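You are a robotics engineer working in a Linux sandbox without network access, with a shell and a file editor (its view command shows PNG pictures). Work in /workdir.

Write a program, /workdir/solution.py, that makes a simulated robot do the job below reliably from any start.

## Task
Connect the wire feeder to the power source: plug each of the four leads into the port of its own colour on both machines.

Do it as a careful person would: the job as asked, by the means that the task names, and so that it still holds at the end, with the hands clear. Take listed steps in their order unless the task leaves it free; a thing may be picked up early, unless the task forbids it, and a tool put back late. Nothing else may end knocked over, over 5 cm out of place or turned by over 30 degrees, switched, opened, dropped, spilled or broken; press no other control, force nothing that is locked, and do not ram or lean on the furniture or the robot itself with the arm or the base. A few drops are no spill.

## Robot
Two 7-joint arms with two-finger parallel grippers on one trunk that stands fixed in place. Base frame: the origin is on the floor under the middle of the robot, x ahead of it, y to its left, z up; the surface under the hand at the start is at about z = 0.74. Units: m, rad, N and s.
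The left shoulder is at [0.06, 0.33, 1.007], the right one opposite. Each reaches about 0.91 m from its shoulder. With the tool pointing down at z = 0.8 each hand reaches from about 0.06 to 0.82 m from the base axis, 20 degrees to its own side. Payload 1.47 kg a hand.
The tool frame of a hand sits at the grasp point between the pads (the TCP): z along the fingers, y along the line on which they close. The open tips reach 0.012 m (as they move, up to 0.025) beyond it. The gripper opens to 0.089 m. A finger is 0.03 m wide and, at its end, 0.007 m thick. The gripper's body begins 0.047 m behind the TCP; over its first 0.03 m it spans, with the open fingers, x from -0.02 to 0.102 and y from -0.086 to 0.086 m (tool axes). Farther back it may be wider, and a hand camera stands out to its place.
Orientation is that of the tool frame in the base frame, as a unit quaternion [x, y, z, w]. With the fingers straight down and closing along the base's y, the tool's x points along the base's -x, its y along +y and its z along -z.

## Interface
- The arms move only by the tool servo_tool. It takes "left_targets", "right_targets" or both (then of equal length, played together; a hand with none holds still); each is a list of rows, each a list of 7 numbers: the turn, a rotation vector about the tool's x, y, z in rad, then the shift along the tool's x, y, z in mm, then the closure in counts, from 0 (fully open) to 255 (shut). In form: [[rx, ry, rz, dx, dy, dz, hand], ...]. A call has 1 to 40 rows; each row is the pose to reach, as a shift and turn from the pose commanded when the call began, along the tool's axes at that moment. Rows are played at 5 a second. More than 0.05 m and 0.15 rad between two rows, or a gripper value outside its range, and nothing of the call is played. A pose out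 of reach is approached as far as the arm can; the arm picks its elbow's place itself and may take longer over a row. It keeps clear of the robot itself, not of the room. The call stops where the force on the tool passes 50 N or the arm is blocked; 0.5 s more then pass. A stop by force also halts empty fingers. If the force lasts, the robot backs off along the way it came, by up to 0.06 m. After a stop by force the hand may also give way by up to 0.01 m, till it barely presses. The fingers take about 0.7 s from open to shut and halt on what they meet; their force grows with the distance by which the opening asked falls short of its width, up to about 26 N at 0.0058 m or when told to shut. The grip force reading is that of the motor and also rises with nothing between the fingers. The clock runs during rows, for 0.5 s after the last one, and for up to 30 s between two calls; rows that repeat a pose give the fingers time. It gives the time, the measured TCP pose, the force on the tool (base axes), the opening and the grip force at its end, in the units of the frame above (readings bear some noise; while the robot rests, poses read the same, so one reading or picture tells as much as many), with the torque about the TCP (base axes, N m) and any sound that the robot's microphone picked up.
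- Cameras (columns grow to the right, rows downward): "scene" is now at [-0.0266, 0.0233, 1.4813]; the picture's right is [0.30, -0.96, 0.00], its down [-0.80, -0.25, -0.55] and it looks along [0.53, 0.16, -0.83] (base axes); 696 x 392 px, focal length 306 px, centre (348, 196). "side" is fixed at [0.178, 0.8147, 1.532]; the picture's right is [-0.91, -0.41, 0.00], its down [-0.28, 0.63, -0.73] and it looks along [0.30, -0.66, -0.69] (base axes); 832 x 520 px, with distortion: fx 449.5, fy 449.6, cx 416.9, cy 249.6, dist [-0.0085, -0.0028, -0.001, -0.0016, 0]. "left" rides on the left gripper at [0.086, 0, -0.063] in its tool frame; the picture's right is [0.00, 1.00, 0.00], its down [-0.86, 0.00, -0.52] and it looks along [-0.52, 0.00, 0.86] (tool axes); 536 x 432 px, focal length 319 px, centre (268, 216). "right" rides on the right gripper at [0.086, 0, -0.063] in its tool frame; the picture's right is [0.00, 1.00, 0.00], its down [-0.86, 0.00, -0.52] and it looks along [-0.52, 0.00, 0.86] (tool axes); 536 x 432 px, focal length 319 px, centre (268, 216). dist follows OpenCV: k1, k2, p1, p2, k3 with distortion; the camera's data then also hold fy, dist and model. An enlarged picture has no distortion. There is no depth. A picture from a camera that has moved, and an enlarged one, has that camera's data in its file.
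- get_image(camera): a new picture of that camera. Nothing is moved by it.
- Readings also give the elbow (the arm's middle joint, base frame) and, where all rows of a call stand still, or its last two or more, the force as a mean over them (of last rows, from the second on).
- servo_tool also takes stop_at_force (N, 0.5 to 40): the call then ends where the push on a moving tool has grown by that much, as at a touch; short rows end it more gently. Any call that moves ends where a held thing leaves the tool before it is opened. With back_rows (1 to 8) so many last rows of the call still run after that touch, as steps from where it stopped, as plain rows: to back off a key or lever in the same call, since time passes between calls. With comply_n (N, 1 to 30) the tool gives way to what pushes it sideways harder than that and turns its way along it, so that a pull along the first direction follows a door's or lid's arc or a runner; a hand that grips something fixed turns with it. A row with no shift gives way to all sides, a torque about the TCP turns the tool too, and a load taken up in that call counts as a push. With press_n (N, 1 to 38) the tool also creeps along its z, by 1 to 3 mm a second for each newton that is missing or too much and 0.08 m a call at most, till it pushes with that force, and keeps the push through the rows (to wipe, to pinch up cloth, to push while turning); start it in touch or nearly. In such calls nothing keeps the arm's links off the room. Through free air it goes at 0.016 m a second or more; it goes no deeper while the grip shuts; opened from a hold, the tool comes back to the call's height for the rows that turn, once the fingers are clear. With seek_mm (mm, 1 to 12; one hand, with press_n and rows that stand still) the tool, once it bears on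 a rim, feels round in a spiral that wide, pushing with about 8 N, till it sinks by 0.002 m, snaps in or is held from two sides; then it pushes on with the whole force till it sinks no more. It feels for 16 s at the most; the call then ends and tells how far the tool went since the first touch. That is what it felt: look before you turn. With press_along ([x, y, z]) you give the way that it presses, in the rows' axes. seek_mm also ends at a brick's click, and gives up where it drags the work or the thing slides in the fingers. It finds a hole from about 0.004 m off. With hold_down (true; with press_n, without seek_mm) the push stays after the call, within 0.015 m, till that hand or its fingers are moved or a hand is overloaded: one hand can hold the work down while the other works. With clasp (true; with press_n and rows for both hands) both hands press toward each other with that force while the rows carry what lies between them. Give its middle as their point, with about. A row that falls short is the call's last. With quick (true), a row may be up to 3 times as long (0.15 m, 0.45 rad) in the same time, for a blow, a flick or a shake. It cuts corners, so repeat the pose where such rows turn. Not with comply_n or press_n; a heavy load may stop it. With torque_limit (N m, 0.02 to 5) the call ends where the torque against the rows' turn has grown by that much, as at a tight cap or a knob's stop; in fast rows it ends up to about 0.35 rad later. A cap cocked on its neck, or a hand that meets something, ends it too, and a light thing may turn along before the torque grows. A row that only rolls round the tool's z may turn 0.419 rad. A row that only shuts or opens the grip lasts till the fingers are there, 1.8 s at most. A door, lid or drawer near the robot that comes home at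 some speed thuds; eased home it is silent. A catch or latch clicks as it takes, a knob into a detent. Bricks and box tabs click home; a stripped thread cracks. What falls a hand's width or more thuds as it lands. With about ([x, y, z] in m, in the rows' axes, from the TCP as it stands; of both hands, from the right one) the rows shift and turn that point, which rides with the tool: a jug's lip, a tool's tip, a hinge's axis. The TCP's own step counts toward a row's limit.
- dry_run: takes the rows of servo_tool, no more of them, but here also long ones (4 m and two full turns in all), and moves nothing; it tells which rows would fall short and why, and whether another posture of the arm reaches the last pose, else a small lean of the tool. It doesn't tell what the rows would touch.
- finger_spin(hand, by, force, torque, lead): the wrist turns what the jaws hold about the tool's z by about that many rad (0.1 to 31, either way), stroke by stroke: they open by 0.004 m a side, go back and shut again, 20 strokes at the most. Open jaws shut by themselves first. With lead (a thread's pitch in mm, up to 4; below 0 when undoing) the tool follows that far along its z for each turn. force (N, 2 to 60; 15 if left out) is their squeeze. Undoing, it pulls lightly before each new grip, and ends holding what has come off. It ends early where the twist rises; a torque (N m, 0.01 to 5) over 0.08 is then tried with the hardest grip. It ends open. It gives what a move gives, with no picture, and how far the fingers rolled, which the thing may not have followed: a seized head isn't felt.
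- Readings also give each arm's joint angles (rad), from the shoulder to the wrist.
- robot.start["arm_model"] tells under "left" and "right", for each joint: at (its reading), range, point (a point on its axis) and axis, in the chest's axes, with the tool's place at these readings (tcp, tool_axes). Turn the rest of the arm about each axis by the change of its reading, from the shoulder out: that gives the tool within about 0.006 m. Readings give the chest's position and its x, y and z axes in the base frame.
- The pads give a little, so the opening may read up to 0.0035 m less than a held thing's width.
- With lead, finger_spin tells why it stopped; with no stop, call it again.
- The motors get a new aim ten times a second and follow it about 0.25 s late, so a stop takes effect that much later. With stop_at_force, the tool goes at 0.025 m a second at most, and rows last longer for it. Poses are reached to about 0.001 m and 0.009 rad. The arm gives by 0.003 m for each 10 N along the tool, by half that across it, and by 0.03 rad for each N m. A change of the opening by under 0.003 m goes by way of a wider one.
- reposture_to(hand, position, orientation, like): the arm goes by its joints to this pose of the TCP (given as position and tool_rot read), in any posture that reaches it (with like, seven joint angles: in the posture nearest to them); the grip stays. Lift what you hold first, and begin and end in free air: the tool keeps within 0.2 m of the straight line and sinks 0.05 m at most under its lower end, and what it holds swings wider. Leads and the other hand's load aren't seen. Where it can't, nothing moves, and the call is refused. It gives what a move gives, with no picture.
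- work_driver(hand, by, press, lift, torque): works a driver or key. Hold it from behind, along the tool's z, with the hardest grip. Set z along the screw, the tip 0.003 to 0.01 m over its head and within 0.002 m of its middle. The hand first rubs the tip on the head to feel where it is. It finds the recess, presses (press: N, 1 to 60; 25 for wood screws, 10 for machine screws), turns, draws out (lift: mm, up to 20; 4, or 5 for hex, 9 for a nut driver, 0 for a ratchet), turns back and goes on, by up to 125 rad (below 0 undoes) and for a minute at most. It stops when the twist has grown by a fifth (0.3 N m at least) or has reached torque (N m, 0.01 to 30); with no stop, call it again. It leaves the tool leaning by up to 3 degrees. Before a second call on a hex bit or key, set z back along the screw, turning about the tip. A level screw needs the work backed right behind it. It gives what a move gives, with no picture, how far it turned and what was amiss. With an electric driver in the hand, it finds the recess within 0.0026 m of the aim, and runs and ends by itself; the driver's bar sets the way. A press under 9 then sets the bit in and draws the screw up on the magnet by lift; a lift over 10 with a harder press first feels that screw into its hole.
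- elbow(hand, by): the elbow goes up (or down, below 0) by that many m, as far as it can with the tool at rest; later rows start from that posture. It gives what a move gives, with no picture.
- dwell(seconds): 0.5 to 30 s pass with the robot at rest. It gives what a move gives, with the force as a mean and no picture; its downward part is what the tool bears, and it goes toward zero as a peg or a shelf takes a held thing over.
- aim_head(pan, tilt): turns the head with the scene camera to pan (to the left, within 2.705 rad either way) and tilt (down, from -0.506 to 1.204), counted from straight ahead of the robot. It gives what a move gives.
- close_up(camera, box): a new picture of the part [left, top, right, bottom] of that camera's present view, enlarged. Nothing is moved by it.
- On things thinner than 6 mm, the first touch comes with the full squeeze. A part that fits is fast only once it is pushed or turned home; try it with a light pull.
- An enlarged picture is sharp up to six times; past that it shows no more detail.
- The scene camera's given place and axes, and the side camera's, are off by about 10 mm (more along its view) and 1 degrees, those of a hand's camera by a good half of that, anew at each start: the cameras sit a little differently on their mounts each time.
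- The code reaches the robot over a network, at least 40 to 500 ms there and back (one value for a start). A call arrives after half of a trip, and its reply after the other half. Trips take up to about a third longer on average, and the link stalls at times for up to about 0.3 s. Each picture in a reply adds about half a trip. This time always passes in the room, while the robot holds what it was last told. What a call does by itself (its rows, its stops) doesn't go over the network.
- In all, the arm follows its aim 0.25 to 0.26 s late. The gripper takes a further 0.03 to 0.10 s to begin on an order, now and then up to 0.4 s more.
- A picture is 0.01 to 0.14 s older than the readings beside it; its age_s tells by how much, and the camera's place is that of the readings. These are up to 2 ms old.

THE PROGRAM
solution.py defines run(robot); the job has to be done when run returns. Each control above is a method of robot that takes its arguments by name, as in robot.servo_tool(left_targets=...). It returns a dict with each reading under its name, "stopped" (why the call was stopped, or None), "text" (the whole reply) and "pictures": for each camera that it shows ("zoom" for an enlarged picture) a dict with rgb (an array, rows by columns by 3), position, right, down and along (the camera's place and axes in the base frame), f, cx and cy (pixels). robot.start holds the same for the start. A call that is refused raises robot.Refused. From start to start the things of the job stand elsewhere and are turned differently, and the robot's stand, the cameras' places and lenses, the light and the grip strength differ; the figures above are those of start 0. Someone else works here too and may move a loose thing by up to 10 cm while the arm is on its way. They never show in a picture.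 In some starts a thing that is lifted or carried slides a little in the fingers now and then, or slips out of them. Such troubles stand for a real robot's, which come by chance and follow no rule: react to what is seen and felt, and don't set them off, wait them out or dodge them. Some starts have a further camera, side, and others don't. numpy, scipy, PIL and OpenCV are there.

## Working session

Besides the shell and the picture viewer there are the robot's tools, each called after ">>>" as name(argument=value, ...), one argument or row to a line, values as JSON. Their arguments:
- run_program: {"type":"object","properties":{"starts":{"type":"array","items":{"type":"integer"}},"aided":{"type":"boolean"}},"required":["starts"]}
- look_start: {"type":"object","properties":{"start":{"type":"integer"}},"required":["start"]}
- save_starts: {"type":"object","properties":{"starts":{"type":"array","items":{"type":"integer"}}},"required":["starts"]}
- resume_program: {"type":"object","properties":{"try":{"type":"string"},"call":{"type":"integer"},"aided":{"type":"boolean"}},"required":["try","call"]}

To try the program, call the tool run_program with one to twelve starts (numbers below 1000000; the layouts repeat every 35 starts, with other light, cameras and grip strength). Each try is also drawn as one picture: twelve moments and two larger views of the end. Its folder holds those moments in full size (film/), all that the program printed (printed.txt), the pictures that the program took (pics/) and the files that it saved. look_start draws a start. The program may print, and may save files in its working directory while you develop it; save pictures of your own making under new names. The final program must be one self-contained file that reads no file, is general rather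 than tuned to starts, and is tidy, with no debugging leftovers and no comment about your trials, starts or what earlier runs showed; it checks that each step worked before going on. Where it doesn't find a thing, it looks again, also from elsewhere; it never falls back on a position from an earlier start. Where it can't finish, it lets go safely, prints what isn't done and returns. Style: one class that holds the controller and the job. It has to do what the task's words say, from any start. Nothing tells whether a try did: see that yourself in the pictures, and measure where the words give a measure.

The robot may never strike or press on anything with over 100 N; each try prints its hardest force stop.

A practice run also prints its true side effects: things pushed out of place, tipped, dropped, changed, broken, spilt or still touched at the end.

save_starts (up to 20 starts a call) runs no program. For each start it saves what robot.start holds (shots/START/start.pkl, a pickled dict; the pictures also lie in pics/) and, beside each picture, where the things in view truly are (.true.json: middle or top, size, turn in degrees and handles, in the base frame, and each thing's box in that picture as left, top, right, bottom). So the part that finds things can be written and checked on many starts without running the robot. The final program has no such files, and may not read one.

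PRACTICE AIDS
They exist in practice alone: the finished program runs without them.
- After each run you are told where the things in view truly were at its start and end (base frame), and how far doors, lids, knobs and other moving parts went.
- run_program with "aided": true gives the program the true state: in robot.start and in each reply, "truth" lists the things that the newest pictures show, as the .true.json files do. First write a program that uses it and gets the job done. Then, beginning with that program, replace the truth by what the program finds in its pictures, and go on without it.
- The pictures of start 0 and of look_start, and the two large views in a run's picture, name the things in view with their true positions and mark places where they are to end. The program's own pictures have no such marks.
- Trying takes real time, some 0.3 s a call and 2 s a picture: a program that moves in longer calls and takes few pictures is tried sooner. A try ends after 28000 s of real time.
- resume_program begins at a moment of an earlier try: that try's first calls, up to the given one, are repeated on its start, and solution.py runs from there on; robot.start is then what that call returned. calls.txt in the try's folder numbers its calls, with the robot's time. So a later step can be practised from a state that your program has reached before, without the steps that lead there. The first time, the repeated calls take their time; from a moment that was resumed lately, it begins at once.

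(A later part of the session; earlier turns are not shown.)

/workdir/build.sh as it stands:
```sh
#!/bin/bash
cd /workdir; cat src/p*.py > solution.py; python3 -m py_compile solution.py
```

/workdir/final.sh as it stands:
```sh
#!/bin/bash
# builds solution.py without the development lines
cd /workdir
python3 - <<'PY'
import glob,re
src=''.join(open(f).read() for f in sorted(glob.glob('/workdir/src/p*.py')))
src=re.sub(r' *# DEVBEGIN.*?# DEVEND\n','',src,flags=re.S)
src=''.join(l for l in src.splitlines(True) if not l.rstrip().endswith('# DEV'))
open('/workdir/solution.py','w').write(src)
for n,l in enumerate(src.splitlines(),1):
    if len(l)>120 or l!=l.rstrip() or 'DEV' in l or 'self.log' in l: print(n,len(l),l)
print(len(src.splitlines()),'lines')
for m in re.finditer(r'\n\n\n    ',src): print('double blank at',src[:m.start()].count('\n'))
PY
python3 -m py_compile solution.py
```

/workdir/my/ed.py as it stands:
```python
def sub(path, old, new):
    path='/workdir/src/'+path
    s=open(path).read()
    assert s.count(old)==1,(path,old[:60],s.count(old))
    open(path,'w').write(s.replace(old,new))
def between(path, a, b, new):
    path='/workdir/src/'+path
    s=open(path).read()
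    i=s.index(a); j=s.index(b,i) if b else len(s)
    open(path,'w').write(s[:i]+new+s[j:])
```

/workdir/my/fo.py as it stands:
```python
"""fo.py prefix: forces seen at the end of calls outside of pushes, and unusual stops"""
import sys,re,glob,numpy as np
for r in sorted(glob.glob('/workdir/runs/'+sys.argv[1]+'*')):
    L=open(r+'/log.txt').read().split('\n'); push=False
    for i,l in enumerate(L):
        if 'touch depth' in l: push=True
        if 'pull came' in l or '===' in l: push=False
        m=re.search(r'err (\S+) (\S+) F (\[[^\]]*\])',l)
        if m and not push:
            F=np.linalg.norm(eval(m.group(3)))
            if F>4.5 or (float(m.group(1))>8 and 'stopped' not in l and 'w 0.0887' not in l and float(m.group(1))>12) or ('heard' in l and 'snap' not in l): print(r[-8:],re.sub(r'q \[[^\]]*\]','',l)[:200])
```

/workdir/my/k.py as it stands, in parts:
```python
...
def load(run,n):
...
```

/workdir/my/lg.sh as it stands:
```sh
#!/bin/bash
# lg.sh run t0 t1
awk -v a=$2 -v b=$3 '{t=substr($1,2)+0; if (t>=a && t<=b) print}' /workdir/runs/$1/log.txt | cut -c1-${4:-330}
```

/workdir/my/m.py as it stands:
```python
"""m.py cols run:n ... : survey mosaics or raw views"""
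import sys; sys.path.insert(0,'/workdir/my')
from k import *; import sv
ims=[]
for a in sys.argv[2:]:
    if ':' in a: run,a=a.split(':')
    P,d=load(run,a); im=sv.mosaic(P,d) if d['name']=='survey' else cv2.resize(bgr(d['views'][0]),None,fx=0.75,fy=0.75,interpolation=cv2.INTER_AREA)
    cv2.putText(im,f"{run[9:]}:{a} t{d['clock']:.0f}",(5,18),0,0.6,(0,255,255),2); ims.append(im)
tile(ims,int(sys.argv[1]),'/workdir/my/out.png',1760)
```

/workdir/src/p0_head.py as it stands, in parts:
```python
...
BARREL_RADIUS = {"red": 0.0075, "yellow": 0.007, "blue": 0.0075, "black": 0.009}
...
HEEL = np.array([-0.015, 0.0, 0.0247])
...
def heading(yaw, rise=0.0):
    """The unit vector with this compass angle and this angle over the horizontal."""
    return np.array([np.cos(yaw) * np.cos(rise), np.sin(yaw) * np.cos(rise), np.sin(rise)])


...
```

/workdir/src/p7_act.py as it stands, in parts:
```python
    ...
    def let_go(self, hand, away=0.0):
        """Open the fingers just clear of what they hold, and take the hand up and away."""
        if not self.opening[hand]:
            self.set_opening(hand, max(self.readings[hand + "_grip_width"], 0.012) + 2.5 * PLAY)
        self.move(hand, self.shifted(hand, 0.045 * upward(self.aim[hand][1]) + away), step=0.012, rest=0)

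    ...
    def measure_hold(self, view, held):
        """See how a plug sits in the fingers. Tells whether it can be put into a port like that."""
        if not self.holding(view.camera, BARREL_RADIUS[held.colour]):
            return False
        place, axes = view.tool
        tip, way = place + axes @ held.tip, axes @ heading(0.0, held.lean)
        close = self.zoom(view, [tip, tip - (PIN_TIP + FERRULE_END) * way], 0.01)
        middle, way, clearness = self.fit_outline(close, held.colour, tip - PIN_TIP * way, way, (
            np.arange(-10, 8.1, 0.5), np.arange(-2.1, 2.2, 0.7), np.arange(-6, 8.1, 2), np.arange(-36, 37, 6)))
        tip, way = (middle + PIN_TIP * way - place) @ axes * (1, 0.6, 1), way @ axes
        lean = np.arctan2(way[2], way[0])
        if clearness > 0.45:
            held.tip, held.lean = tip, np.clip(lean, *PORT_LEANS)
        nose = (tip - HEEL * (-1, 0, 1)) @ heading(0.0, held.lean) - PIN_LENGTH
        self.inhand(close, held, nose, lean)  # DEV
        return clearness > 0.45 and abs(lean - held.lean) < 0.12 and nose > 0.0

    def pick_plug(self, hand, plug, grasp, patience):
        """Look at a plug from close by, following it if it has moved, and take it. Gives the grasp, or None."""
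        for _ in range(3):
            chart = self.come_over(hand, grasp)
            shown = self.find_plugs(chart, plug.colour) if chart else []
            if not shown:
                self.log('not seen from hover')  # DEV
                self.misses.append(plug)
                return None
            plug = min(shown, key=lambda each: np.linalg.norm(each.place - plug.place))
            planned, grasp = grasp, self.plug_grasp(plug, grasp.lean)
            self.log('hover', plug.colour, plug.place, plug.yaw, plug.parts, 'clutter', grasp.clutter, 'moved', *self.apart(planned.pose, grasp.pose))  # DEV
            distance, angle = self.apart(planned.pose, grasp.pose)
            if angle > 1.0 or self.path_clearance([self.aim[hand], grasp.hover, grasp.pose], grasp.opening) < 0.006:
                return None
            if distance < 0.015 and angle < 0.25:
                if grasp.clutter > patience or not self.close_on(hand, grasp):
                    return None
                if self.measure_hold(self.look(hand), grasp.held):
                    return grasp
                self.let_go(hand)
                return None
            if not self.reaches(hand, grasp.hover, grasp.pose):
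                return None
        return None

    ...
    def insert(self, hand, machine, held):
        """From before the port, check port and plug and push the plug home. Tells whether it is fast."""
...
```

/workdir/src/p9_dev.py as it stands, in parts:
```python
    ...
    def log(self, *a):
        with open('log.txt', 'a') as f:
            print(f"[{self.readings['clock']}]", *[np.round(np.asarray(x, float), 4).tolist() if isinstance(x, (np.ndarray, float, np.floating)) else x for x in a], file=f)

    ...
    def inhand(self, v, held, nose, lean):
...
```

>>> run_program(
  starts=[1066,2472,5023,70005,123451,777777,4687,90004,365,8145],
)

```text
start 1066: the program ran to its end; ended at 820 s after 468 calls; force stops 0; side effects: none; picture: runs/027_start1066/film.png
truly, at the start (base frame, m): blue water hose middle [0.273, 0.044, 0.744]; blue plug middle [0.308, 0.345, 0.747], turned -3.0 degrees; blue plug middle [0.263, -0.258, 0.747], turned -171.0 degrees; yellow gas hose middle [0.342, -0.028, 0.745]; yellow plug middle [0.478, 0.227, 0.748], turned -45.0 degrees; yellow plug middle [0.301, -0.323, 0.747], turned -179.0 degrees; black power cable middle [0.413, -0.011, 0.744]; black plug middle [0.42, 0.291, 0.749], turned -1.0 degrees; black plug middle [0.402, -0.312, 0.749], turned 178.0 degrees; red return hose middle [0.46, 0.111, 0.744]; red plug middle [0.465, 0.413, 0.747], turned -1.0 degrees; red plug middle [0.451, -0.19, 0.747], turned 179.0 degrees; power source middle [0.658, 0.196, 0.855], turned -91.0 degrees; wire feeder middle [0.656, -0.16, 0.835], turned -106.0 degrees
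truly, at the end (base frame, m): blue water hose middle [0.384, 0.058, 0.768]; blue plug middle [0.515, 0.23, 0.79], turned -91.0 degrees; blue plug middle [0.509, -0.152, 0.79], turned -106.0 degrees; yellow gas hose middle [0.409, -0.001, 0.768]; yellow plug middle [0.513, 0.102, 0.79], turned -92.0 degrees; yellow plug middle [0.544, -0.029, 0.79], turned -105.0 degrees; black power cable middle [0.405, 0.09, 0.766]; black plug middle [0.514, 0.293, 0.79], turned -89.0 degrees; black plug middle [0.526, -0.091, 0.79], turned -105.0 degrees; red return hose middle [0.386, -0.014, 0.762]; red plug middle [0.514, 0.166, 0.79], turned -91.0 degrees; red plug middle [0.492, -0.214, 0.79], turned -105.0 degrees; white sample box lid flap middle [0.417, -0.649, 0.741], turned to 0.0 degrees (shut 90.0, open 0.0)
truly, parts that move: white sample box lid flap turns from 90 (shut) to 0 (open) degrees: 0 at the start, 0 to 0 on the way, 0 at the end; white sample box left lid wing turns from 90 (shut) to 0 (open) degrees: 0 at the start, 0 to 0 on the way, 0 at the end
Done: all four leads are seated in both machines.
setbacks [{'red': 1, 'black': 1, 'yellow': 3}, {'red': 1}]

start 2472: the program ran to its end; ended at 810 s after 516 calls; force stops 0; side effects: none; picture: runs/027_start2472/film.png
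truly, at the start (base frame, m): blue water hose middle [0.354, 0.213, 0.744]; blue plug middle [0.38, 0.514, 0.747], turned -5.0 degrees; blue plug middle [0.328, -0.088, 0.747], turned 175.0 degrees; yellow gas hose middle [0.374, 0.066, 0.743]; yellow plug middle [0.431, 0.363, 0.747], turned -11.0 degrees; yellow plug middle [0.314, -0.23, 0.747], turned 169.0 degrees; black power cable middle [0.516, 0.061, 0.744]; black plug middle [0.534, 0.364, 0.749], turned 0.0 degrees; black plug middle [0.479, -0.239, 0.749], turned 173.0 degrees; red return hose middle [0.495, 0.142, 0.745]; red plug middle [0.475, 0.444, 0.747], turned 3.0 degrees; red plug middle [0.531, -0.157, 0.748], turned -167.0 degrees; wire feeder middle [0.684, -0.037, 0.835], turned -92.0 degrees; power source middle [0.717, 0.307, 0.855], turned -87.0 degrees
truly, at the end (base frame, m): blue water hose middle [0.431, 0.14, 0.766]; blue plug middle [0.571, 0.331, 0.79], turned -87.0 degrees; blue plug middle [0.54, -0.064, 0.79], turned -93.0 degrees; yellow gas hose middle [0.411, 0.15, 0.764]; yellow plug middle [0.58, 0.204, 0.79], turned -87.0 degrees; yellow plug middle [0.545, 0.064, 0.79], turned -92.0 degrees; black power cable middle [0.435, 0.198, 0.761]; black plug middle [0.568, 0.395, 0.789], turned -86.0 degrees; black plug middle [0.543, 0.0, 0.79], turned -93.0 degrees; red return hose middle [0.436, 0.074, 0.764]; red plug middle [0.576, 0.267, 0.79], turned -86.0 degrees; red plug middle [0.538, -0.128, 0.79], turned -93.0 degrees; white sample box lid flap middle [0.467, -0.549, 0.741], turned to 0.0 degrees (shut 90.0, open 0.0); white sample box left lid wing middle [0.363, -0.647, 0.741], turned to 0.0 degrees (shut 90.0, open 0.0)
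truly, parts that move: white sample box lid flap turns from 90 (shut) to 0 (open) degrees: 0 at the start, 0 to 0 on the way, 0 at the end; white sample box left lid wing turns from 90 (shut) to 0 (open) degrees: 0 at the start, 0 to 0 on the way, 0 at the end
Done: all four leads are seated in both machines.
setbacks [{'black': 1, 'red': 1, 'yellow': 1}, {'red': 2, 'black': 1}]

start 5023: the program ran to its end; ended at 728 s after 378 calls; force stops 0; side effects: none; picture: runs/027_start5023/film.png
truly, at the start (base frame, m): blue water hose middle [0.37, 0.028, 0.745]; blue plug middle [0.292, 0.319, 0.748], turned 26.0 degrees; blue plug middle [0.41, -0.271, 0.747], turned -170.0 degrees; yellow gas hose middle [0.32, 0.047, 0.743]; yellow plug middle [0.363, 0.347, 0.747], turned 0.0 degrees; yellow plug middle [0.272, -0.252, 0.747], turned 174.0 degrees; black power cable middle [0.359, 0.019, 0.746]; black plug middle [0.386, 0.32, 0.749], turned -5.0 degrees; black plug middle [0.312, -0.279, 0.749], turned 169.0 degrees; red return hose middle [0.474, 0.018, 0.744]; red plug middle [0.43, 0.317, 0.747], turned 8.0 degrees; red plug middle [0.514, -0.281, 0.747], turned -172.0 degrees; power source middle [0.645, 0.257, 0.855], turned -92.0 degrees; wire feeder middle [0.648, -0.069, 0.835], turned -93.0 degrees
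truly, at the end (base frame, m): blue water hose middle [0.379, 0.104, 0.764]; blue plug middle [0.503, 0.293, 0.79], turned -91.0 degrees; blue plug middle [0.503, -0.093, 0.79], turned -94.0 degrees; yellow gas hose middle [0.352, 0.12, 0.764]; yellow plug middle [0.499, 0.165, 0.79], turned -92.0 degrees; yellow plug middle [0.511, 0.035, 0.79], turned -93.0 degrees; black power cable middle [0.382, 0.164, 0.762]; black plug middle [0.505, 0.357, 0.789], turned -89.0 degrees; black plug middle [0.507, -0.029, 0.79], turned -94.0 degrees; red return hose middle [0.383, 0.041, 0.762]; red plug middle [0.501, 0.229, 0.79], turned -92.0 degrees; red plug middle [0.5, -0.157, 0.79], turned -94.0 degrees; white sample box lid flap middle [0.417, -0.599, 0.741], turned to 0.0 degrees (shut 90.0, open 0.0)
truly, parts that move: white sample box lid flap turns from 90 (shut) to 0 (open) degrees: 0 at the start, 0 to 0 on the way, 0 at the end; white sample box right lid wing turns from 90 (shut) to 0 (open) degrees: 0 at the start, 0 to 0 on the way, 0 at the end; white sample box lid turns from 90 (shut) to 0 (open) degrees: 0 at the start, 0 to 0 on the way, 0 at the end; white sample box left lid wing turns from 90 (shut) to 0 (open) degrees: 0 at the start, 0 to 0 on the way, 0 at the end
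Done: all four leads are seated in both machines.
setbacks [{'red': 1, 'yellow': 1}, {'red': 3}]

start 70005: the program ran to its end; ended at 632 s after 355 calls; force stops 0; side effects: none; picture: runs/027_start70005/film.png
truly, at the start (base frame, m): blue water hose middle [0.332, -0.083, 0.744]; blue plug middle [0.326, 0.219, 0.747], turned 1.0 degrees; blue plug middle [0.339, -0.385, 0.747], turned -179.0 degrees; yellow gas hose middle [0.428, -0.02, 0.743]; yellow plug middle [0.425, 0.282, 0.747], turned 0.0 degrees; yellow plug middle [0.429, -0.322, 0.747], turned -180.0 degrees; black power cable middle [0.528, 0.019, 0.746]; black plug middle [0.47, 0.315, 0.749], turned 10.0 degrees; black plug middle [0.585, -0.277, 0.749], turned -169.0 degrees; red return hose middle [0.513, 0.118, 0.744]; red plug middle [0.482, 0.419, 0.747], turned 6.0 degrees; red plug middle [0.54, -0.182, 0.747], turned -174.0 degrees
truly, at the end (base frame, m): blue water hose middle [0.472, 0.037, 0.769]; blue plug middle [0.602, 0.222, 0.79], turned -70.0 degrees; blue plug middle [0.612, -0.142, 0.79], turned -93.0 degrees; yellow gas hose middle [0.48, 0.044, 0.765]; yellow plug middle [0.645, 0.102, 0.79], turned -71.0 degrees; yellow plug middle [0.619, -0.014, 0.79], turned -92.0 degrees; black power cable middle [0.47, 0.084, 0.762]; black plug middle [0.579, 0.282, 0.789], turned -70.0 degrees; black plug middle [0.616, -0.078, 0.79], turned -93.0 degrees; red return hose middle [0.491, -0.006, 0.763]; red plug middle [0.623, 0.162, 0.79], turned -71.0 degrees; red plug middle [0.608, -0.205, 0.79], turned -95.0 degrees
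truly, parts that move: white sample box lid flap turns from 90 (shut) to 0 (open) degrees: 0 at the start, 0 to 0 on the way, 0 at the end; white sample box right lid wing turns from 90 (shut) to 0 (open) degrees: 0 at the start, 0 to 0 on the way, 0 at the end; white sample box lid turns from 90 (shut) to 0 (open) degrees: 0 at the start, 0 to 0 on the way, 0 at the end; white sample box left lid wing turns from 90 (shut) to 0 (open) degrees: 0 at the start, 0 to 0 on the way, 0 at the end
Done: all four leads are seated in both machines.
setbacks [{'black': 1}, {'black': 1, 'red': 1}]

start 123451: the program ran to its end; ended at 652 s after 378 calls; force stops 0; side effects: none; picture: runs/027_start123451/film.png
truly, at the start (base frame, m): blue water hose middle [0.366, -0.071, 0.745]; blue plug middle [0.306, 0.223, 0.747], turned 9.0 degrees; blue plug middle [0.382, -0.365, 0.747], turned 174.0 degrees; yellow gas hose middle [0.383, -0.086, 0.743]; yellow plug middle [0.397, 0.211, 0.747], turned 11.0 degrees; yellow plug middle [0.297, -0.372, 0.747], turned 164.0 degrees; black power cable middle [0.509, 0.0, 0.744]; black plug middle [0.46, 0.298, 0.749], turned 9.0 degrees; black plug middle [0.554, -0.298, 0.749], turned -171.0 degrees; red return hose middle [0.554, -0.079, 0.744]; red plug middle [0.527, 0.222, 0.747], turned 5.0 degrees; red plug middle [0.575, -0.381, 0.747], turned -175.0 degrees
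truly, at the end (base frame, m): blue water hose middle [0.47, 0.06, 0.77]; blue plug middle [0.59, 0.255, 0.79], turned 85.0 degrees; blue plug middle [0.596, -0.14, 0.79], turned 85.0 degrees; yellow gas hose middle [0.44, 0.075, 0.763]; yellow plug middle [0.577, 0.128, 0.79], turned -96.0 degrees; yellow plug middle [0.608, -0.012, 0.79], turned -95.0 degrees; black power cable middle [0.478, 0.132, 0.766]; black plug middle [0.596, 0.319, 0.79], turned -94.0 degrees; black plug middle [0.601, -0.075, 0.789], turned -97.0 degrees; red return hose middle [0.469, -0.001, 0.76]; red plug middle [0.583, 0.192, 0.79], turned -95.0 degrees; red plug middle [0.59, -0.203, 0.79], turned -96.0 degrees
truly, parts that move: white sample box lid flap turns from 90 (shut) to 0 (open) degrees: 0 at the start, 0 to 0 on the way, 0 at the end; white sample box right lid wing turns from 90 (shut) to 0 (open) degrees: 0 at the start, 0 to 0 on the way, 0 at the end; white sample box lid turns from 90 (shut) to 0 (open) degrees: 0 at the start, 0 to 0 on the way, 0 at the end; white sample box left lid wing turns from 90 (shut) to 0 (open) degrees: 0 at the start, 0 to 0 on the way, 0 at the end
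Done: all four leads are seated in both machines.
setbacks [{'red': 2}, {'black': 1, 'red': 1}]

start 777777: the program ran to its end; ended at 743 s after 456 calls; force stops 0; side effects: none; picture: runs/027_start777777/film.png
truly, at the start (base frame, m): blue water hose middle [0.345, -0.053, 0.744]; blue plug middle [0.363, 0.249, 0.747], turned -3.0 degrees; blue plug middle [0.328, -0.354, 0.747], turned 177.0 degrees; yellow gas hose middle [0.402, -0.058, 0.743]; yellow plug middle [0.416, 0.244, 0.747], turned -3.0 degrees; yellow plug middle [0.385, -0.36, 0.747], turned 177.0 degrees; black power cable middle [0.456, 0.04, 0.744]; black plug middle [0.462, 0.343, 0.749], turned -2.0 degrees; black plug middle [0.445, -0.261, 0.749], turned 178.0 degrees; red return hose middle [0.531, 0.12, 0.744]; red plug middle [0.549, 0.421, 0.747], turned -4.0 degrees; red plug middle [0.508, -0.181, 0.747], turned 176.0 degrees
truly, at the end (base frame, m): blue water hose middle [0.451, 0.049, 0.773]; blue plug middle [0.563, 0.233, 0.79], turned -92.0 degrees; blue plug middle [0.595, -0.147, 0.79], turned -93.0 degrees; yellow gas hose middle [0.426, 0.044, 0.764]; yellow plug middle [0.557, 0.105, 0.79], turned -93.0 degrees; yellow plug middle [0.603, -0.02, 0.79], turned -92.0 degrees; black power cable middle [0.458, 0.099, 0.762]; black plug middle [0.565, 0.296, 0.79], turned -91.0 degrees; black plug middle [0.599, -0.083, 0.789], turned -94.0 degrees; red return hose middle [0.462, -0.009, 0.762]; red plug middle [0.56, 0.169, 0.79], turned -93.0 degrees; red plug middle [0.593, -0.211, 0.79], turned -94.0 degrees
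truly, parts that move: white sample box lid flap turns from 90 (shut) to 0 (open) degrees: 0 at the start, 0 to 0 on the way, 0 at the end; white sample box left lid wing turns from 90 (shut) to 0 (open) degrees: 0 at the start, 0 to 0 on the way, 0 at the end; white sample box lid turns from 90 (shut) to 0 (open) degrees: 0 at the start, 0 to 0 on the way, 0 at the end
Done: all four leads are seated in both machines.
setbacks [{'red': 1, 'black': 1}, {'red': 3}]

start 4687: the program ran to its end; ended at 720 s after 419 calls; force stops 0; side effects: none; picture: runs/027_start4687/film.png
truly, at the start (base frame, m): blue water hose middle [0.324, 0.03, 0.744]; blue plug middle [0.369, 0.328, 0.747], turned -8.0 degrees; blue plug middle [0.28, -0.269, 0.747], turned 172.0 degrees; yellow gas hose middle [0.467, 0.106, 0.743]; yellow plug middle [0.407, 0.402, 0.747], turned 11.0 degrees; yellow plug middle [0.533, -0.189, 0.747], turned -166.0 degrees; black power cable middle [0.448, 0.062, 0.746]; black plug middle [0.434, 0.363, 0.749], turned -1.0 degrees; black plug middle [0.453, -0.239, 0.749], turned 179.0 degrees; red return hose middle [0.523, 0.169, 0.744]; red plug middle [0.518, 0.471, 0.747], turned -1.0 degrees; red plug middle [0.518, -0.133, 0.755], turned 177.0 degrees; power source middle [0.7, 0.321, 0.855], turned -78.0 degrees
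truly, at the end (base frame, m): blue water hose middle [0.437, 0.152, 0.769]; blue plug middle [0.553, 0.322, 0.79], turned -78.0 degrees; blue plug middle [0.591, -0.037, 0.79], turned -108.0 degrees; yellow gas hose middle [0.454, 0.13, 0.764]; yellow plug middle [0.58, 0.198, 0.79], turned -78.0 degrees; yellow plug middle [0.632, 0.085, 0.79], turned -108.0 degrees; black power cable middle [0.443, 0.203, 0.769]; black plug middle [0.54, 0.385, 0.79], turned -77.0 degrees; black plug middle [0.611, 0.024, 0.79], turned -109.0 degrees; red return hose middle [0.437, 0.097, 0.762]; red plug middle [0.566, 0.26, 0.79], turned -79.0 degrees; red plug middle [0.571, -0.097, 0.79], turned -109.0 degrees; white sample box lid flap middle [0.467, -0.549, 0.741], turned to 0.0 degrees (shut 90.0, open 0.0); white sample box left lid wing middle [0.363, -0.647, 0.741], turned to 0.0 degrees (shut 90.0, open 0.0)
truly, parts that move: white sample box lid flap turns from 90 (shut) to 0 (open) degrees: 0 at the start, 0 to 0 on the way, 0 at the end; white sample box left lid wing turns from 90 (shut) to 0 (open) degrees: 0 at the start, 0 to 0 on the way, 0 at the end; white sample box right lid wing turns from 90 (shut) to 0 (open) degrees: 0 at the start, 0 to 0 on the way, 0 at the end; white sample box lid turns from 90 (shut) to 0 (open) degrees: 0 at the start, 0 to 0 on the way, 0 at the end
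Done: all four leads are seated in both machines.
setbacks [{'red': 1, 'yellow': 1, 'blue': 1}, {'yellow': 2}]

start 90004: the program ran to its end; ended at 608 s after 327 calls; force stops 0; side effects: none; picture: runs/027_start90004/film.png
truly, at the start (base frame, m): blue water hose middle [0.32, 0.051, 0.745]; blue plug middle [0.322, 0.353, 0.747], turned 1.0 degrees; blue plug middle [0.323, -0.252, 0.747], turned -179.0 degrees; yellow gas hose middle [0.32, 0.054, 0.743]; yellow plug middle [0.256, 0.344, 0.747], turned 4.0 degrees; yellow plug middle [0.383, -0.238, 0.747], turned -169.0 degrees; black power cable middle [0.412, -0.009, 0.744]; black plug middle [0.399, 0.293, 0.749], turned 2.0 degrees; black plug middle [0.42, -0.311, 0.749], turned -178.0 degrees; red return hose middle [0.457, 0.035, 0.744]; red plug middle [0.452, 0.337, 0.747], turned 1.0 degrees; red plug middle [0.457, -0.267, 0.747], turned -179.0 degrees; power source middle [0.638, 0.205, 0.855], turned -80.0 degrees
truly, at the end (base frame, m): blue water hose middle [0.375, 0.003, 0.77]; blue plug middle [0.492, 0.212, 0.79], turned 100.0 degrees; blue plug middle [0.51, -0.172, 0.79], turned 94.0 degrees; yellow gas hose middle [0.355, 0.02, 0.764]; yellow plug middle [0.513, 0.086, 0.79], turned -81.0 degrees; yellow plug middle [0.502, -0.044, 0.79], turned -86.0 degrees; black power cable middle [0.37, 0.073, 0.762]; black plug middle [0.481, 0.274, 0.79], turned -79.0 degrees; black plug middle [0.506, -0.108, 0.789], turned -87.0 degrees; red return hose middle [0.383, -0.051, 0.764]; red plug middle [0.503, 0.148, 0.79], turned -79.0 degrees; red plug middle [0.514, -0.236, 0.79], turned -87.0 degrees; white sample box lid flap middle [0.417, -0.649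, 0.741], turned to 0.0 degrees (shut 90.0, open 0.0)
truly, parts that move: white sample box lid flap turns from 90 (shut) to 0 (open) degrees: 0 at the start, 0 to 0 on the way, 0 at the end; white sample box left lid wing turns from 90 (shut) to 0 (open) degrees: 0 at the start, 0 to 0 on the way, 0 at the end
Done: all four leads are seated in both machines.
setbacks [{'red': 1}, {'red': 1}]

start 365: the program ran to its end; ended at 652 s after 333 calls; force stops 0; side effects: none; picture: runs/027_start365/film.png
truly, at the start (base frame, m): blue water hose middle [0.372, 0.099, 0.744]; blue plug middle [0.393, 0.401, 0.747], turned -4.0 degrees; blue plug middle [0.351, -0.202, 0.747], turned 176.0 degrees; yellow gas hose middle [0.547, 0.181, 0.743]; yellow plug middle [0.53, 0.481, 0.747], turned -1.0 degrees; yellow plug middle [0.547, -0.118, 0.747], turned 172.0 degrees; black power cable middle [0.52, 0.057, 0.746]; black plug middle [0.573, 0.351, 0.749], turned -21.0 degrees; black plug middle [0.51, -0.245, 0.749], turned -179.0 degrees; red return hose middle [0.465, 0.051, 0.744]; red plug middle [0.479, 0.353, 0.747], turned -3.0 degrees; red plug middle [0.445, -0.25, 0.747], turned 177.0 degrees
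truly, at the end (base frame, m): blue water hose middle [0.527, 0.137, 0.764]; blue plug middle [0.635, 0.337, 0.79], turned -85.0 degrees; blue plug middle [0.663, -0.058, 0.79], turned -85.0 degrees; yellow gas hose middle [0.559, 0.18, 0.772]; yellow plug middle [0.645, 0.21, 0.79], turned -86.0 degrees; yellow plug middle [0.653, 0.07, 0.79], turned -84.0 degrees; black power cable middle [0.53, 0.189, 0.766]; black plug middle [0.63, 0.401, 0.79], turned -84.0 degrees; black plug middle [0.658, 0.006, 0.79], turned -86.0 degrees; red return hose middle [0.536, 0.083, 0.763]; red plug middle [0.64, 0.273, 0.79], turned -85.0 degrees; red plug middle [0.668, -0.121, 0.79], turned -87.0 degrees; white sample box left lid wing middle [0.413, -0.647, 0.741], turned to 0.0 degrees (shut 90.0, open 0.0); white sample box lid flap middle [0.517, -0.549, 0.741], turned to 0.0 degrees (shut 90.0, open 0.0)
truly, parts that move: white sample box left lid wing turns from 90 (shut) to 0 (open) degrees: 0 at the start, 0 to 0 on the way, 0 at the end; white sample box lid flap turns from 90 (shut) to 0 (open) degrees: 0 at the start, 0 to 0 on the way, 0 at the end
Done: all four leads are seated in both machines.
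setbacks [{'red': 1}, {'yellow': 1}]

start 8145: the program ran to its end; ended at 550 s after 316 calls; force stops 0; side effects: none; picture: runs/027_start8145/film.png
truly, at the start (base frame, m): blue water hose middle [0.281, 0.023, 0.745]; blue plug middle [0.235, 0.321, 0.747], turned 9.0 degrees; blue plug middle [0.329, -0.275, 0.747], turned -171.0 degrees; yellow gas hose middle [0.309, 0.011, 0.743]; yellow plug middle [0.33, 0.312, 0.747], turned -4.0 degrees; yellow plug middle [0.287, -0.289, 0.747], turned 179.0 degrees; black power cable middle [0.424, 0.131, 0.744]; black plug middle [0.427, 0.433, 0.749], turned -1.0 degrees; black plug middle [0.417, -0.171, 0.749], turned 179.0 degrees; red return hose middle [0.391, 0.026, 0.744]; red plug middle [0.383, 0.328, 0.747], turned 1.0 degrees; red plug middle [0.394, -0.276, 0.747], turned -179.0 degrees; power source middle [0.673, 0.248, 0.855], turned -97.0 degrees; wire feeder middle [0.669, -0.068, 0.835], turned -91.0 degrees
truly, at the end (base frame, m): blue water hose middle [0.41, 0.111, 0.768]; blue plug middle [0.535, 0.297, 0.79], turned -97.0 degrees; blue plug middle [0.526, -0.098, 0.79], turned -91.0 degrees; yellow gas hose middle [0.372, 0.118, 0.762]; yellow plug middle [0.519, 0.17, 0.79], turned -97.0 degrees; yellow plug middle [0.528, 0.029, 0.79], turned -90.0 degrees; black power cable middle [0.415, 0.168, 0.765]; black plug middle [0.542, 0.36, 0.79], turned -96.0 degrees; black plug middle [0.527, -0.034, 0.79], turned -92.0 degrees; red return hose middle [0.409, 0.041, 0.761]; red plug middle [0.526, 0.233, 0.79], turned -96.0 degrees; red plug middle [0.525, -0.162, 0.79], turned -91.0 degrees; white sample box lid flap middle [0.417, -0.6, 0.741],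 turned to 0.0 degrees (shut 90.0, open 0.0)
truly, parts that move: white sample box lid flap turns from 90 (shut) to 0 (open) degrees: 0 at the start, 0 to 0 on the way, 0 at the end; white sample box lid turns from 90 (shut) to 0 (open) degrees: 0 at the start, 0 to 0 on the way, 0 at the end; white sample box left lid wing turns from 90 (shut) to 0 (open) degrees: 0 at the start, 0 to 0 on the way, 0 at the end
Done: all four leads are seated in both machines.
setbacks [{'red': 1}, {}]
```

```bash
cd /workdir; python3 my/ev.py 027 -q | cut -c1-260; python3 my/fo.py 027 | cut -c1-220 | head -30
```

```text
027_start1066
   [455.6] k31 LAY left yellow [0.424,0.282] 65 spot [0.424,0.282] by [-0.012,0.043] L 0.0 ahead 0.02 lean 0.0 clutter 0 NO GRIP(k32) => not in
   [536.9] k38 deliver left yellow OUT[555.8] => not in
   pushes [18, 14, 18, 18, 18, 18, 18, 18] ports 8 gap -0.5 0.7 clear 0.52 col 0.89 []
027_start123451
   [97.8] k3 deliver left black SEEK at 0.001(k6) push 26 depth 0.0143 True(k6) => IN
   pushes [14, 18, 22, 18, 22, 18, 18] ports 8 gap -0.7 0.6 clear 0.5 col 0.73 [(0.6, 0.53, 0.73, '48')]
027_start2472
   pushes [18, 18, 18, 18, 18, 18, 18, 14] ports 8 gap -0.4 1.0 clear 0.53 col 0.8 []
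027_start365
   pushes [18, 18, 18, 18, 18, 18, 18, 18] ports 8 gap -0.4 0.5 clear 0.5 col 0.91 []
027_start4687
   pushes [18, 14, 18, 18, 18, 18, 18, 18] ports 8 gap -0.8 0.3 clear 0.53 col 0.93 []
027_start5023
   [188.5] k9 LAY right red [0.398,-0.278] -79 spot [0.377,-0.172] by [-0.032,0.119] L 0.112 ahead -0.0 lean 0.0 clutter 0 NO GRIP(k10) => not in
   [529.2] k33 deliver left yellow hold(k35 [0.6, 0.94] 0.66) hold(k36 [-0.4, 0.92] 0.59) => not in
   pushes [18, 18, 18, 18, 18, 18, 18, 18] ports 8 gap -0.8 -0.1 clear 0.48 col 0.96 []
027_start70005
   pushes [18, 18, 14, 18, 18, 18, 18, 18] ports 8 gap -0.5 0.4 clear 0.53 col 0.8 []
027_start777777
   BLOCKED[21.2] [55.2] k1 LAY left red [0.547,0.419] 86 spot [0.547,0.419] by [-0.06,-0.015] L 0.0 ahead 0.0 lean 0.0 clutter 0 => not in
   [150.9] k7 deliver right black hold(k10 [3.3, 0.75] 0.54) SEEK at 0.0014(k10) => IN
   GUESS [308.2] k21 deliver right red hold(k24 [1.7, 0.87] 0.46) SEEK at 0.0(k24) OUT[346.6] => not in
   [506.3] k43 deliver left yellow SEEK at 0.001(k46) => IN
   pushes [22, 18, 18, 14, 18, 18, 18, 14] ports 16 gap -1.0 15.3 clear 0.16 col 0.0 [(5.6, 0.21, 0.0, '25'), (4.1, 0.19, 0.0, '26'), (1.5, 0.16, 0.0, '27'), (15.3, 0.29, 0.0, '29'), (5.4, 0.18, 0.0, '30'), (0.8, 0.16, 0.0, '31')]
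027_start8145
   pushes [18, 18, 18, 14, 18, 18, 18, 18] ports 8 gap -0.5 1.1 clear 0.49 col 0.89 []
027_start90004
   pushes [18, 22, 18, 18, 18, 18, 18, 18] ports 8 gap -0.8 0.2 clear 0.51 col 0.89 []
tart1066 [465.0]    . l [0.4386, 0.2998, 0.7907] err 9.9 0.016 F [-0.2, -0.4, 5.2] w 0.0226  stopped in row 7 (left hand): the force on the tool changed by as much as was asked; the commanded pose now li
tart1066 [548.0]    . l [0.3697, 0.2649, 0.7735] err 6.0 0.007 F [4.7, 1.6, 4.7] w 0.023  stopped in row 8 (left hand): the force on the tool changed by as much as was asked; the commanded pose now li
tart1066 [549.1]    . l [0.3691, 0.2648, 0.7745] err 0.9 0.007 F [3.5, 1.8, 4.7] w 0.023 
tart1066 [550.6]    . l [0.3683, 0.2659, 0.7748] err 1.1 0.006 F [0.0, 0.9, 5.0] w 0.0133 
tart1066 [579.8]    . l [0.373, 0.2648, 0.7728] err 0.7 0.004 F [0.8, 0.5, 4.8] w 0.014 
tart5023 [542.8]    . l [0.3595, 0.3276, 0.7664] err 1.4 0.005 F [2.5, 1.4, 3.7] w 0.0229 
tart5023 [544.0]    . l [0.3596, 0.3278, 0.7653] err 0.9 0.005 F [3.5, 1.2, 3.8] w 0.0227 
tart5023 [545.6]    . l [0.3606, 0.3279, 0.7659] err 1.7 0.004 F [3.1, 0.3, 4.6] w 0.0141 
rt777777 [68.1]    . l [0.5475, 0.4194, 0.7651] err 1.1 0.001 F [-1.8, 0.0, 4.6] w 0.0236  stops so far: 1
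tart8145 [241.9]    . l [0.4398, 0.2824, 0.7676] err 1.4 0.011 F [-0.3, 2.0, 4.4] w 0.0256 
```

```bash
cd /workdir && rm -rf src_bak3; cp -r src src_bak3; my/lg.sh 027_start777777 16 32 230 | grep -v ^ports; my/lg.sh 027_start777777 322 356 200 | grep -v "kept"; python3 my/m.py 4 027_start777777:9 10 23 24
```

```text
[16.9]    . l [0.392, 0.0692, 0.9046] err 2.0 0.003 F [0.3, 0.2, 0.1] w 0.0889 q [-0.6, -0.9, 1.6, 2.4, -0.1, 0.8, 1.6]
[19.6]    . l [0.4285, 0.1728, 0.8765] err 0.7 0.003 F [-0.2, 0.0, 0.8] w 0.0889 q [-0.6, -1.4, 1.7, 2.9, -0.5, -0.2, 2.2]
[19.6]   dry left 2 left hand would fall short: row 1, 2 (row 1: the arm would meet the robot's body; short by 0.004 m and 0.052 rad; another posture of the arm reaches the last pose)
[19.6] station skipped left 0.0 0.88 0.0938
[19.6]   dry left 2 left hand would fall short: row 1, 2 (row 1: the arm would meet the robot's body; short by 0.081 m and 0.489 rad; another posture of the arm reaches the last pose)
[19.6] station skipped left -0.55 1.05 0.0935
[21.2]    . l [0.4288, 0.1721, 0.8773] err 172.7 0.003 F [0.2, -0.4, 0.5] w 0.0889 q [-0.6, -1.4, 1.7, 2.9, -0.5, -0.2, 2.2] stops so far: 1 stopped in row 2 (left hand): the arm was blocked (arm near the robot's body); the comman
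[22.8]    . l [0.3908, 0.0699, 0.9051] err 1.5 0.002 F [0.1, 0.0, 1.0] w 0.0889 q [-0.6, -0.7, 1.6, 2.4, -0.4, 0.8, 1.8] stops so far: 1
[24.2]    . l [0.3916, 0.0696, 1.0483] err 1.8 0.003 F [0.1, 0.5, -0.1] w 0.0889 q [-0.3, -0.7, 1.2, 2.3, -0.4, 1.1, 1.5] stops so far: 1
[28.2]    . l [0.3303, 0.4604, 1.1396] err 0.6 0.003 F [-0.3, -0.3, 0.6] w 0.0889 q [-0.1, -0.8, -0.3, 2.2, -0.1, 1.4, -0.3] stops so far: 1
[31.7]    . r [0.3827, -0.0605, 1.0109] err 1.8 0.005 F [-1.0, 0.4, 0.7] w 0.0889 q [-0.2, -0.9, 1.0, 2.5, 0.2, 0.7, 0.9] stops so far: 1
[322.0]    . r [0.4831, -0.0788, 0.7741] err 0.7 0.005 F [1.2, -0.5, 2.2] w 0.0145 q [-1.3, -1.5, 1.8, 1.8, 0.6, 1.2, 1.7] stops so far: 1
[322.0]    outline red [-0.9, -0.9, -7.5, 0.2, -3.6] 0.6
[322.0] INHAND nose 3.7 lean 0.96 
[332.0]    . r [0.5246, -0.2078, 0.8405] err 1.5 0.006 F [0.2, 0.4, 0.0] w 0.0145 q [-1.7, -0.6, 2.1, 2.8, 0.2, -0.7, 0.6] stops so far: 1
[332.0]    outline red [-0.0, -0.3, 0.8, 4.7, 0.4] 0.46
[332.0] INHAND nose 1.7 lean 0.87 
[332.0] port seen off [0.0, 0.0, 0.0]
[335.6]    . r [0.5583, -0.2094, 0.8173] err 0.5 0.004 F [0.0, -0.2, -0.8] w 0.0145 q [-1.9, -0.6, 2.2, 2.6, 0.0, -0.6, 0.7] stops so far: 1
[337.6]    . r [0.562, -0.2088, 0.816] err 16.7 0.004 F [-0.6, 0.5, 0.0] w 0.0145 q [-1.9, -0.6, 2.2, 2.6, 0.0, -0.6, 0.7] stops so far: 1 stopped in row 7 (right hand): the force on the tool changed 
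[337.6] touch depth 0.0001 False
[339.6]    . r [0.5625, -0.2088, 0.8155] err 2.1 0.018 F [-8.6, -0.1, 1.6] w 0.0145 q [-1.9, -0.6, 2.2, 2.6, 0.0, -0.6, 0.7] stops so far: 1
[339.6] SEEK at 0.0
[346.6]    . r [0.5693, -0.2062, 0.8196] err 8.4 0.027 F [0.5, -0.3, -0.6] w 0.0 q [-1.9, -0.6, 2.2, 2.6, 0.0, -0.6, 0.7] the right tool went since the first touch: [0.0068, 0.0025, 0.0043] stops so f
[346.6] push 8 depth 0.0068 False
[349.4]    . r [0.538, -0.2049, 0.8186] err 1.1 0.000 F [0.1, -0.3, 0.0] w 0.0 q [-1.8, -0.6, 2.2, 2.7, 0.1, -0.6, 0.6] stops so far: 1
[351.2]    . r [0.5263, -0.2066, 0.8431] err 1.4 0.007 F [-0.3, -0.1, -0.2] w 0.0 q [-1.6, -0.5, 2.1, 2.7, 0.1, -0.6, 0.6] stops so far: 1
[352.0]    . r [0.5263, -0.2066, 0.8431] err 1.4 0.007 F [0.2, 0.3, -0.9] w 0.0 q [-1.6, -0.5, 2.1, 2.7, 0.1, -0.6, 0.6] stops so far: 1
[353.4]    . r [0.5262, -0.2066, 0.843] err 1.4 0.005 F [0.3, 0.4, -0.6] w 0.0219 q [-1.6, -0.5, 2.1, 2.7, 0.1, -0.6, 0.6] stops so far: 1
[355.0]    . r [0.5263, -0.2072, 0.8894] err 2.1 0.003 F [0.1, 0.5, -0.3] w 0.0219 q [-1.3, -0.4, 1.7, 2.8, 0.2, -0.4, 0.4] stops so far: 1
[355.0] ===  red not in
```

View /workdir/my/out.png

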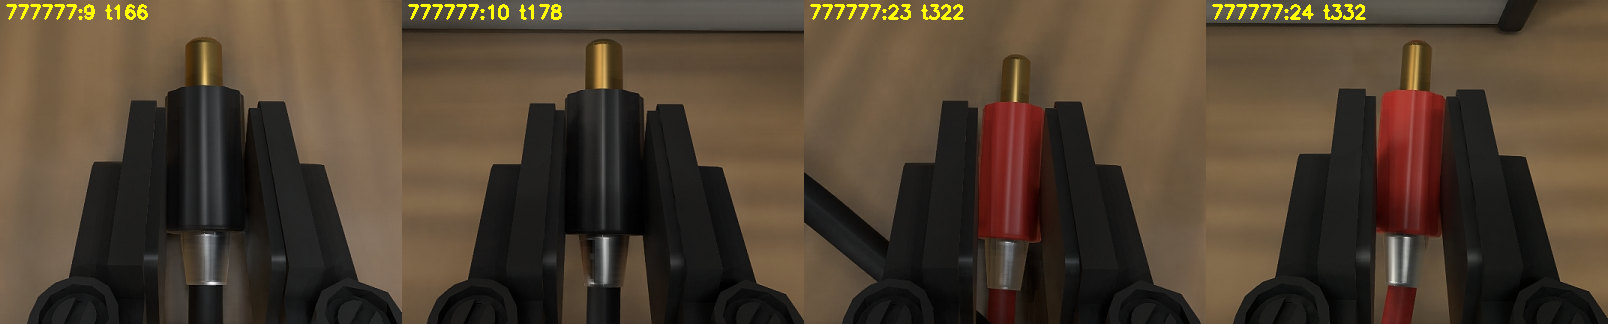

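```bash
cd /workdir && cat > my/bt.py <<'E'
import sys,re; sys.path.insert(0,'/workdir/my')
from k import *
all_=[]
for r in sorted(sum((glob.glob(f'/workdir/runs/{p}_*') for p in sys.argv[1:]),[])):
    run=r.split('/')[-1]; ev=[];b=[];z=None
    for l in open(r+'/log.txt'):
        if 'kept' in l and 'inhand' in l:
            d=pickle.load(open(glob.glob(f'{r}/k{int(l.split()[2]):03d}_*')[0],'rb')); h=d['held']
            b.append(round(1000*(h.tip-S.HEEL)@S.heading(0,h.lean-np.pi/2),1))
            if len(b)==1:
                p,a=d['views'][0].tool; z=round(1000*((p+a@S.HEEL)[2]-d['table']),1); w=d['views'][0].opening-2*S.BARREL_RADIUS[h.colour]
        for key in ('SEEK','held thing left','push 26'):
            if key in l: ev.append(key)
        if '===' in l:
            if b:
                all_.append(b[0])
                if b[0]<3.5 or z>3.5 or ev: print(run[:3],run[9:],[float(x) for x in b],'heel',z,'w',round(1000*w,1),ev,l.split('===')[1].strip())
            ev=[];b=[]
print(len(all_),np.percentile(all_,[2,5,25,50,75,98]))
E
python3 my/bt.py 019 020 024 025 027
```

```text
019 25 [8.7, 8.6, 8.6] heel 0.6 w -0.3 ['SEEK', 'push 26'] red not in
019 26 [6.4, 4.2] heel 1.4 w -0.2 ['SEEK'] blue IN
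019 29 [6.9] heel 0.5 w -0.3 ['held thing left'] red not in
020 31 [7.2, 5.0] heel 0.5 w -0.1 ['SEEK'] blue IN
020 36 [6.8] heel 1.0 w -0.6 ['held thing left'] blue not in
020 36 [7.2] heel 0.4 w -0.2 ['held thing left'] blue not in
020 48 [6.2, 5.7] heel 1.7 w -0.1 ['SEEK'] yellow IN
020 48 [6.9, 5.4] heel 1.0 w -0.3 ['SEEK'] blue IN
020 49 [7.9, 6.8] heel 0.2 w 0.2 ['SEEK'] yellow IN
024 40 [6.3, 3.9] heel 1.7 w -0.2 ['SEEK'] red IN
024 41 [7.0, 5.8, 4.1] heel 1.2 w -0.3 ['push 26'] red IN
024 46 [8.9, 7.4] heel 0.6 w -0.5 ['SEEK'] black IN
024 47 [7.7] heel 0.4 w 0.0 ['held thing left'] blue not in
025 40 [8.6, 5.0] heel 1.0 w -0.5 ['push 26'] black IN
025 51 [3.5, 2.9] heel 6.2 w 0.0 [] black IN
025 51 [7.3, 5.5] heel 0.9 w -0.2 ['SEEK'] red IN
025 58 [6.7, 5.0] heel 1.4 w -0.4 ['SEEK'] red IN
025 67 [2.0, 1.7] heel 5.8 w 0.1 [] yellow IN
027 1066 [-0.6] heel 8.2 w -0.7 ['held thing left'] yellow not in
027 1066 [1.5, 1.5] heel 6.1 w 0.0 [] yellow IN
027 123451 [9.0, 7.8] heel 0.9 w 0.2 ['SEEK', 'push 26'] black IN
027 777777 [8.6, 7.9] heel 0.7 w -0.1 ['SEEK'] black IN
027 777777 [-1.0, -0.7] heel 8.2 w -0.5 ['SEEK', 'held thing left'] red not in
027 777777 [7.5, 6.6] heel 0.8 w 0.3 ['SEEK'] yellow IN
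387 [5.6 6.  6.6 7.  7.8 9.3]
```

```bash
cd /workdir && python3 - <<'E'
import sys; sys.path.insert(0,'my')
from ed import *
sub('p7_act.py','''        """See how a plug sits in the fingers. Tells whether it can be put into a port like that."""
''','''        """See how a plug sits in the fingers. Tells whether it is straight, with its nose free and its axis gripped."""
''')
sub('p7_act.py','''        self.inhand(close, held, nose, lean)  # DEV
        return clearness > 0.45 and abs(lean - held.lean) < 0.12 and nose > 0.0
''','''        bite = (tip - HEEL) @ heading(0.0, lean - np.pi / 2)
        self.inhand(close, held, nose, lean)  # DEV
        if bite <= 0.0005: self.log('NO GRIP shallow', bite)  # DEV
        return clearness > 0.45 and abs(lean - held.lean) < 0.12 and nose > 0.0 and bite > 0.0005
''')
sub('p7_act.py','''                    return grasp
                self.let_go(hand)
''','''                    return grasp
                self.failed_grasps.append(grasp)
                self.let_go(hand)
''')
E
./final.sh; python3 my/lint.py; ./build.sh
python3 - <<'E'
import random
random.seed(5)
lay=[21,24,26,27,29,30,31,33,34,9,2,13]
print([35*random.randrange(3,28000)+l for l in lay])
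lay=[0,1,3,4,8,10,11,12,14,17,20,23]
print([35*random.randrange(3,28000)+l for l in lay])
E
```

```text
1412 lines
unused fn __init__
undefined self attrs set() unused methods {'run', '__init__'}
[714511, 293079, 850841, 411312, 912094, 791975, 965226, 848678, 747914, 607994, 33357, 963878]
[534100, 890016, 285708, 744384, 59578, 179980, 129931, 426487, 538069, 282887, 436785, 623723]
```

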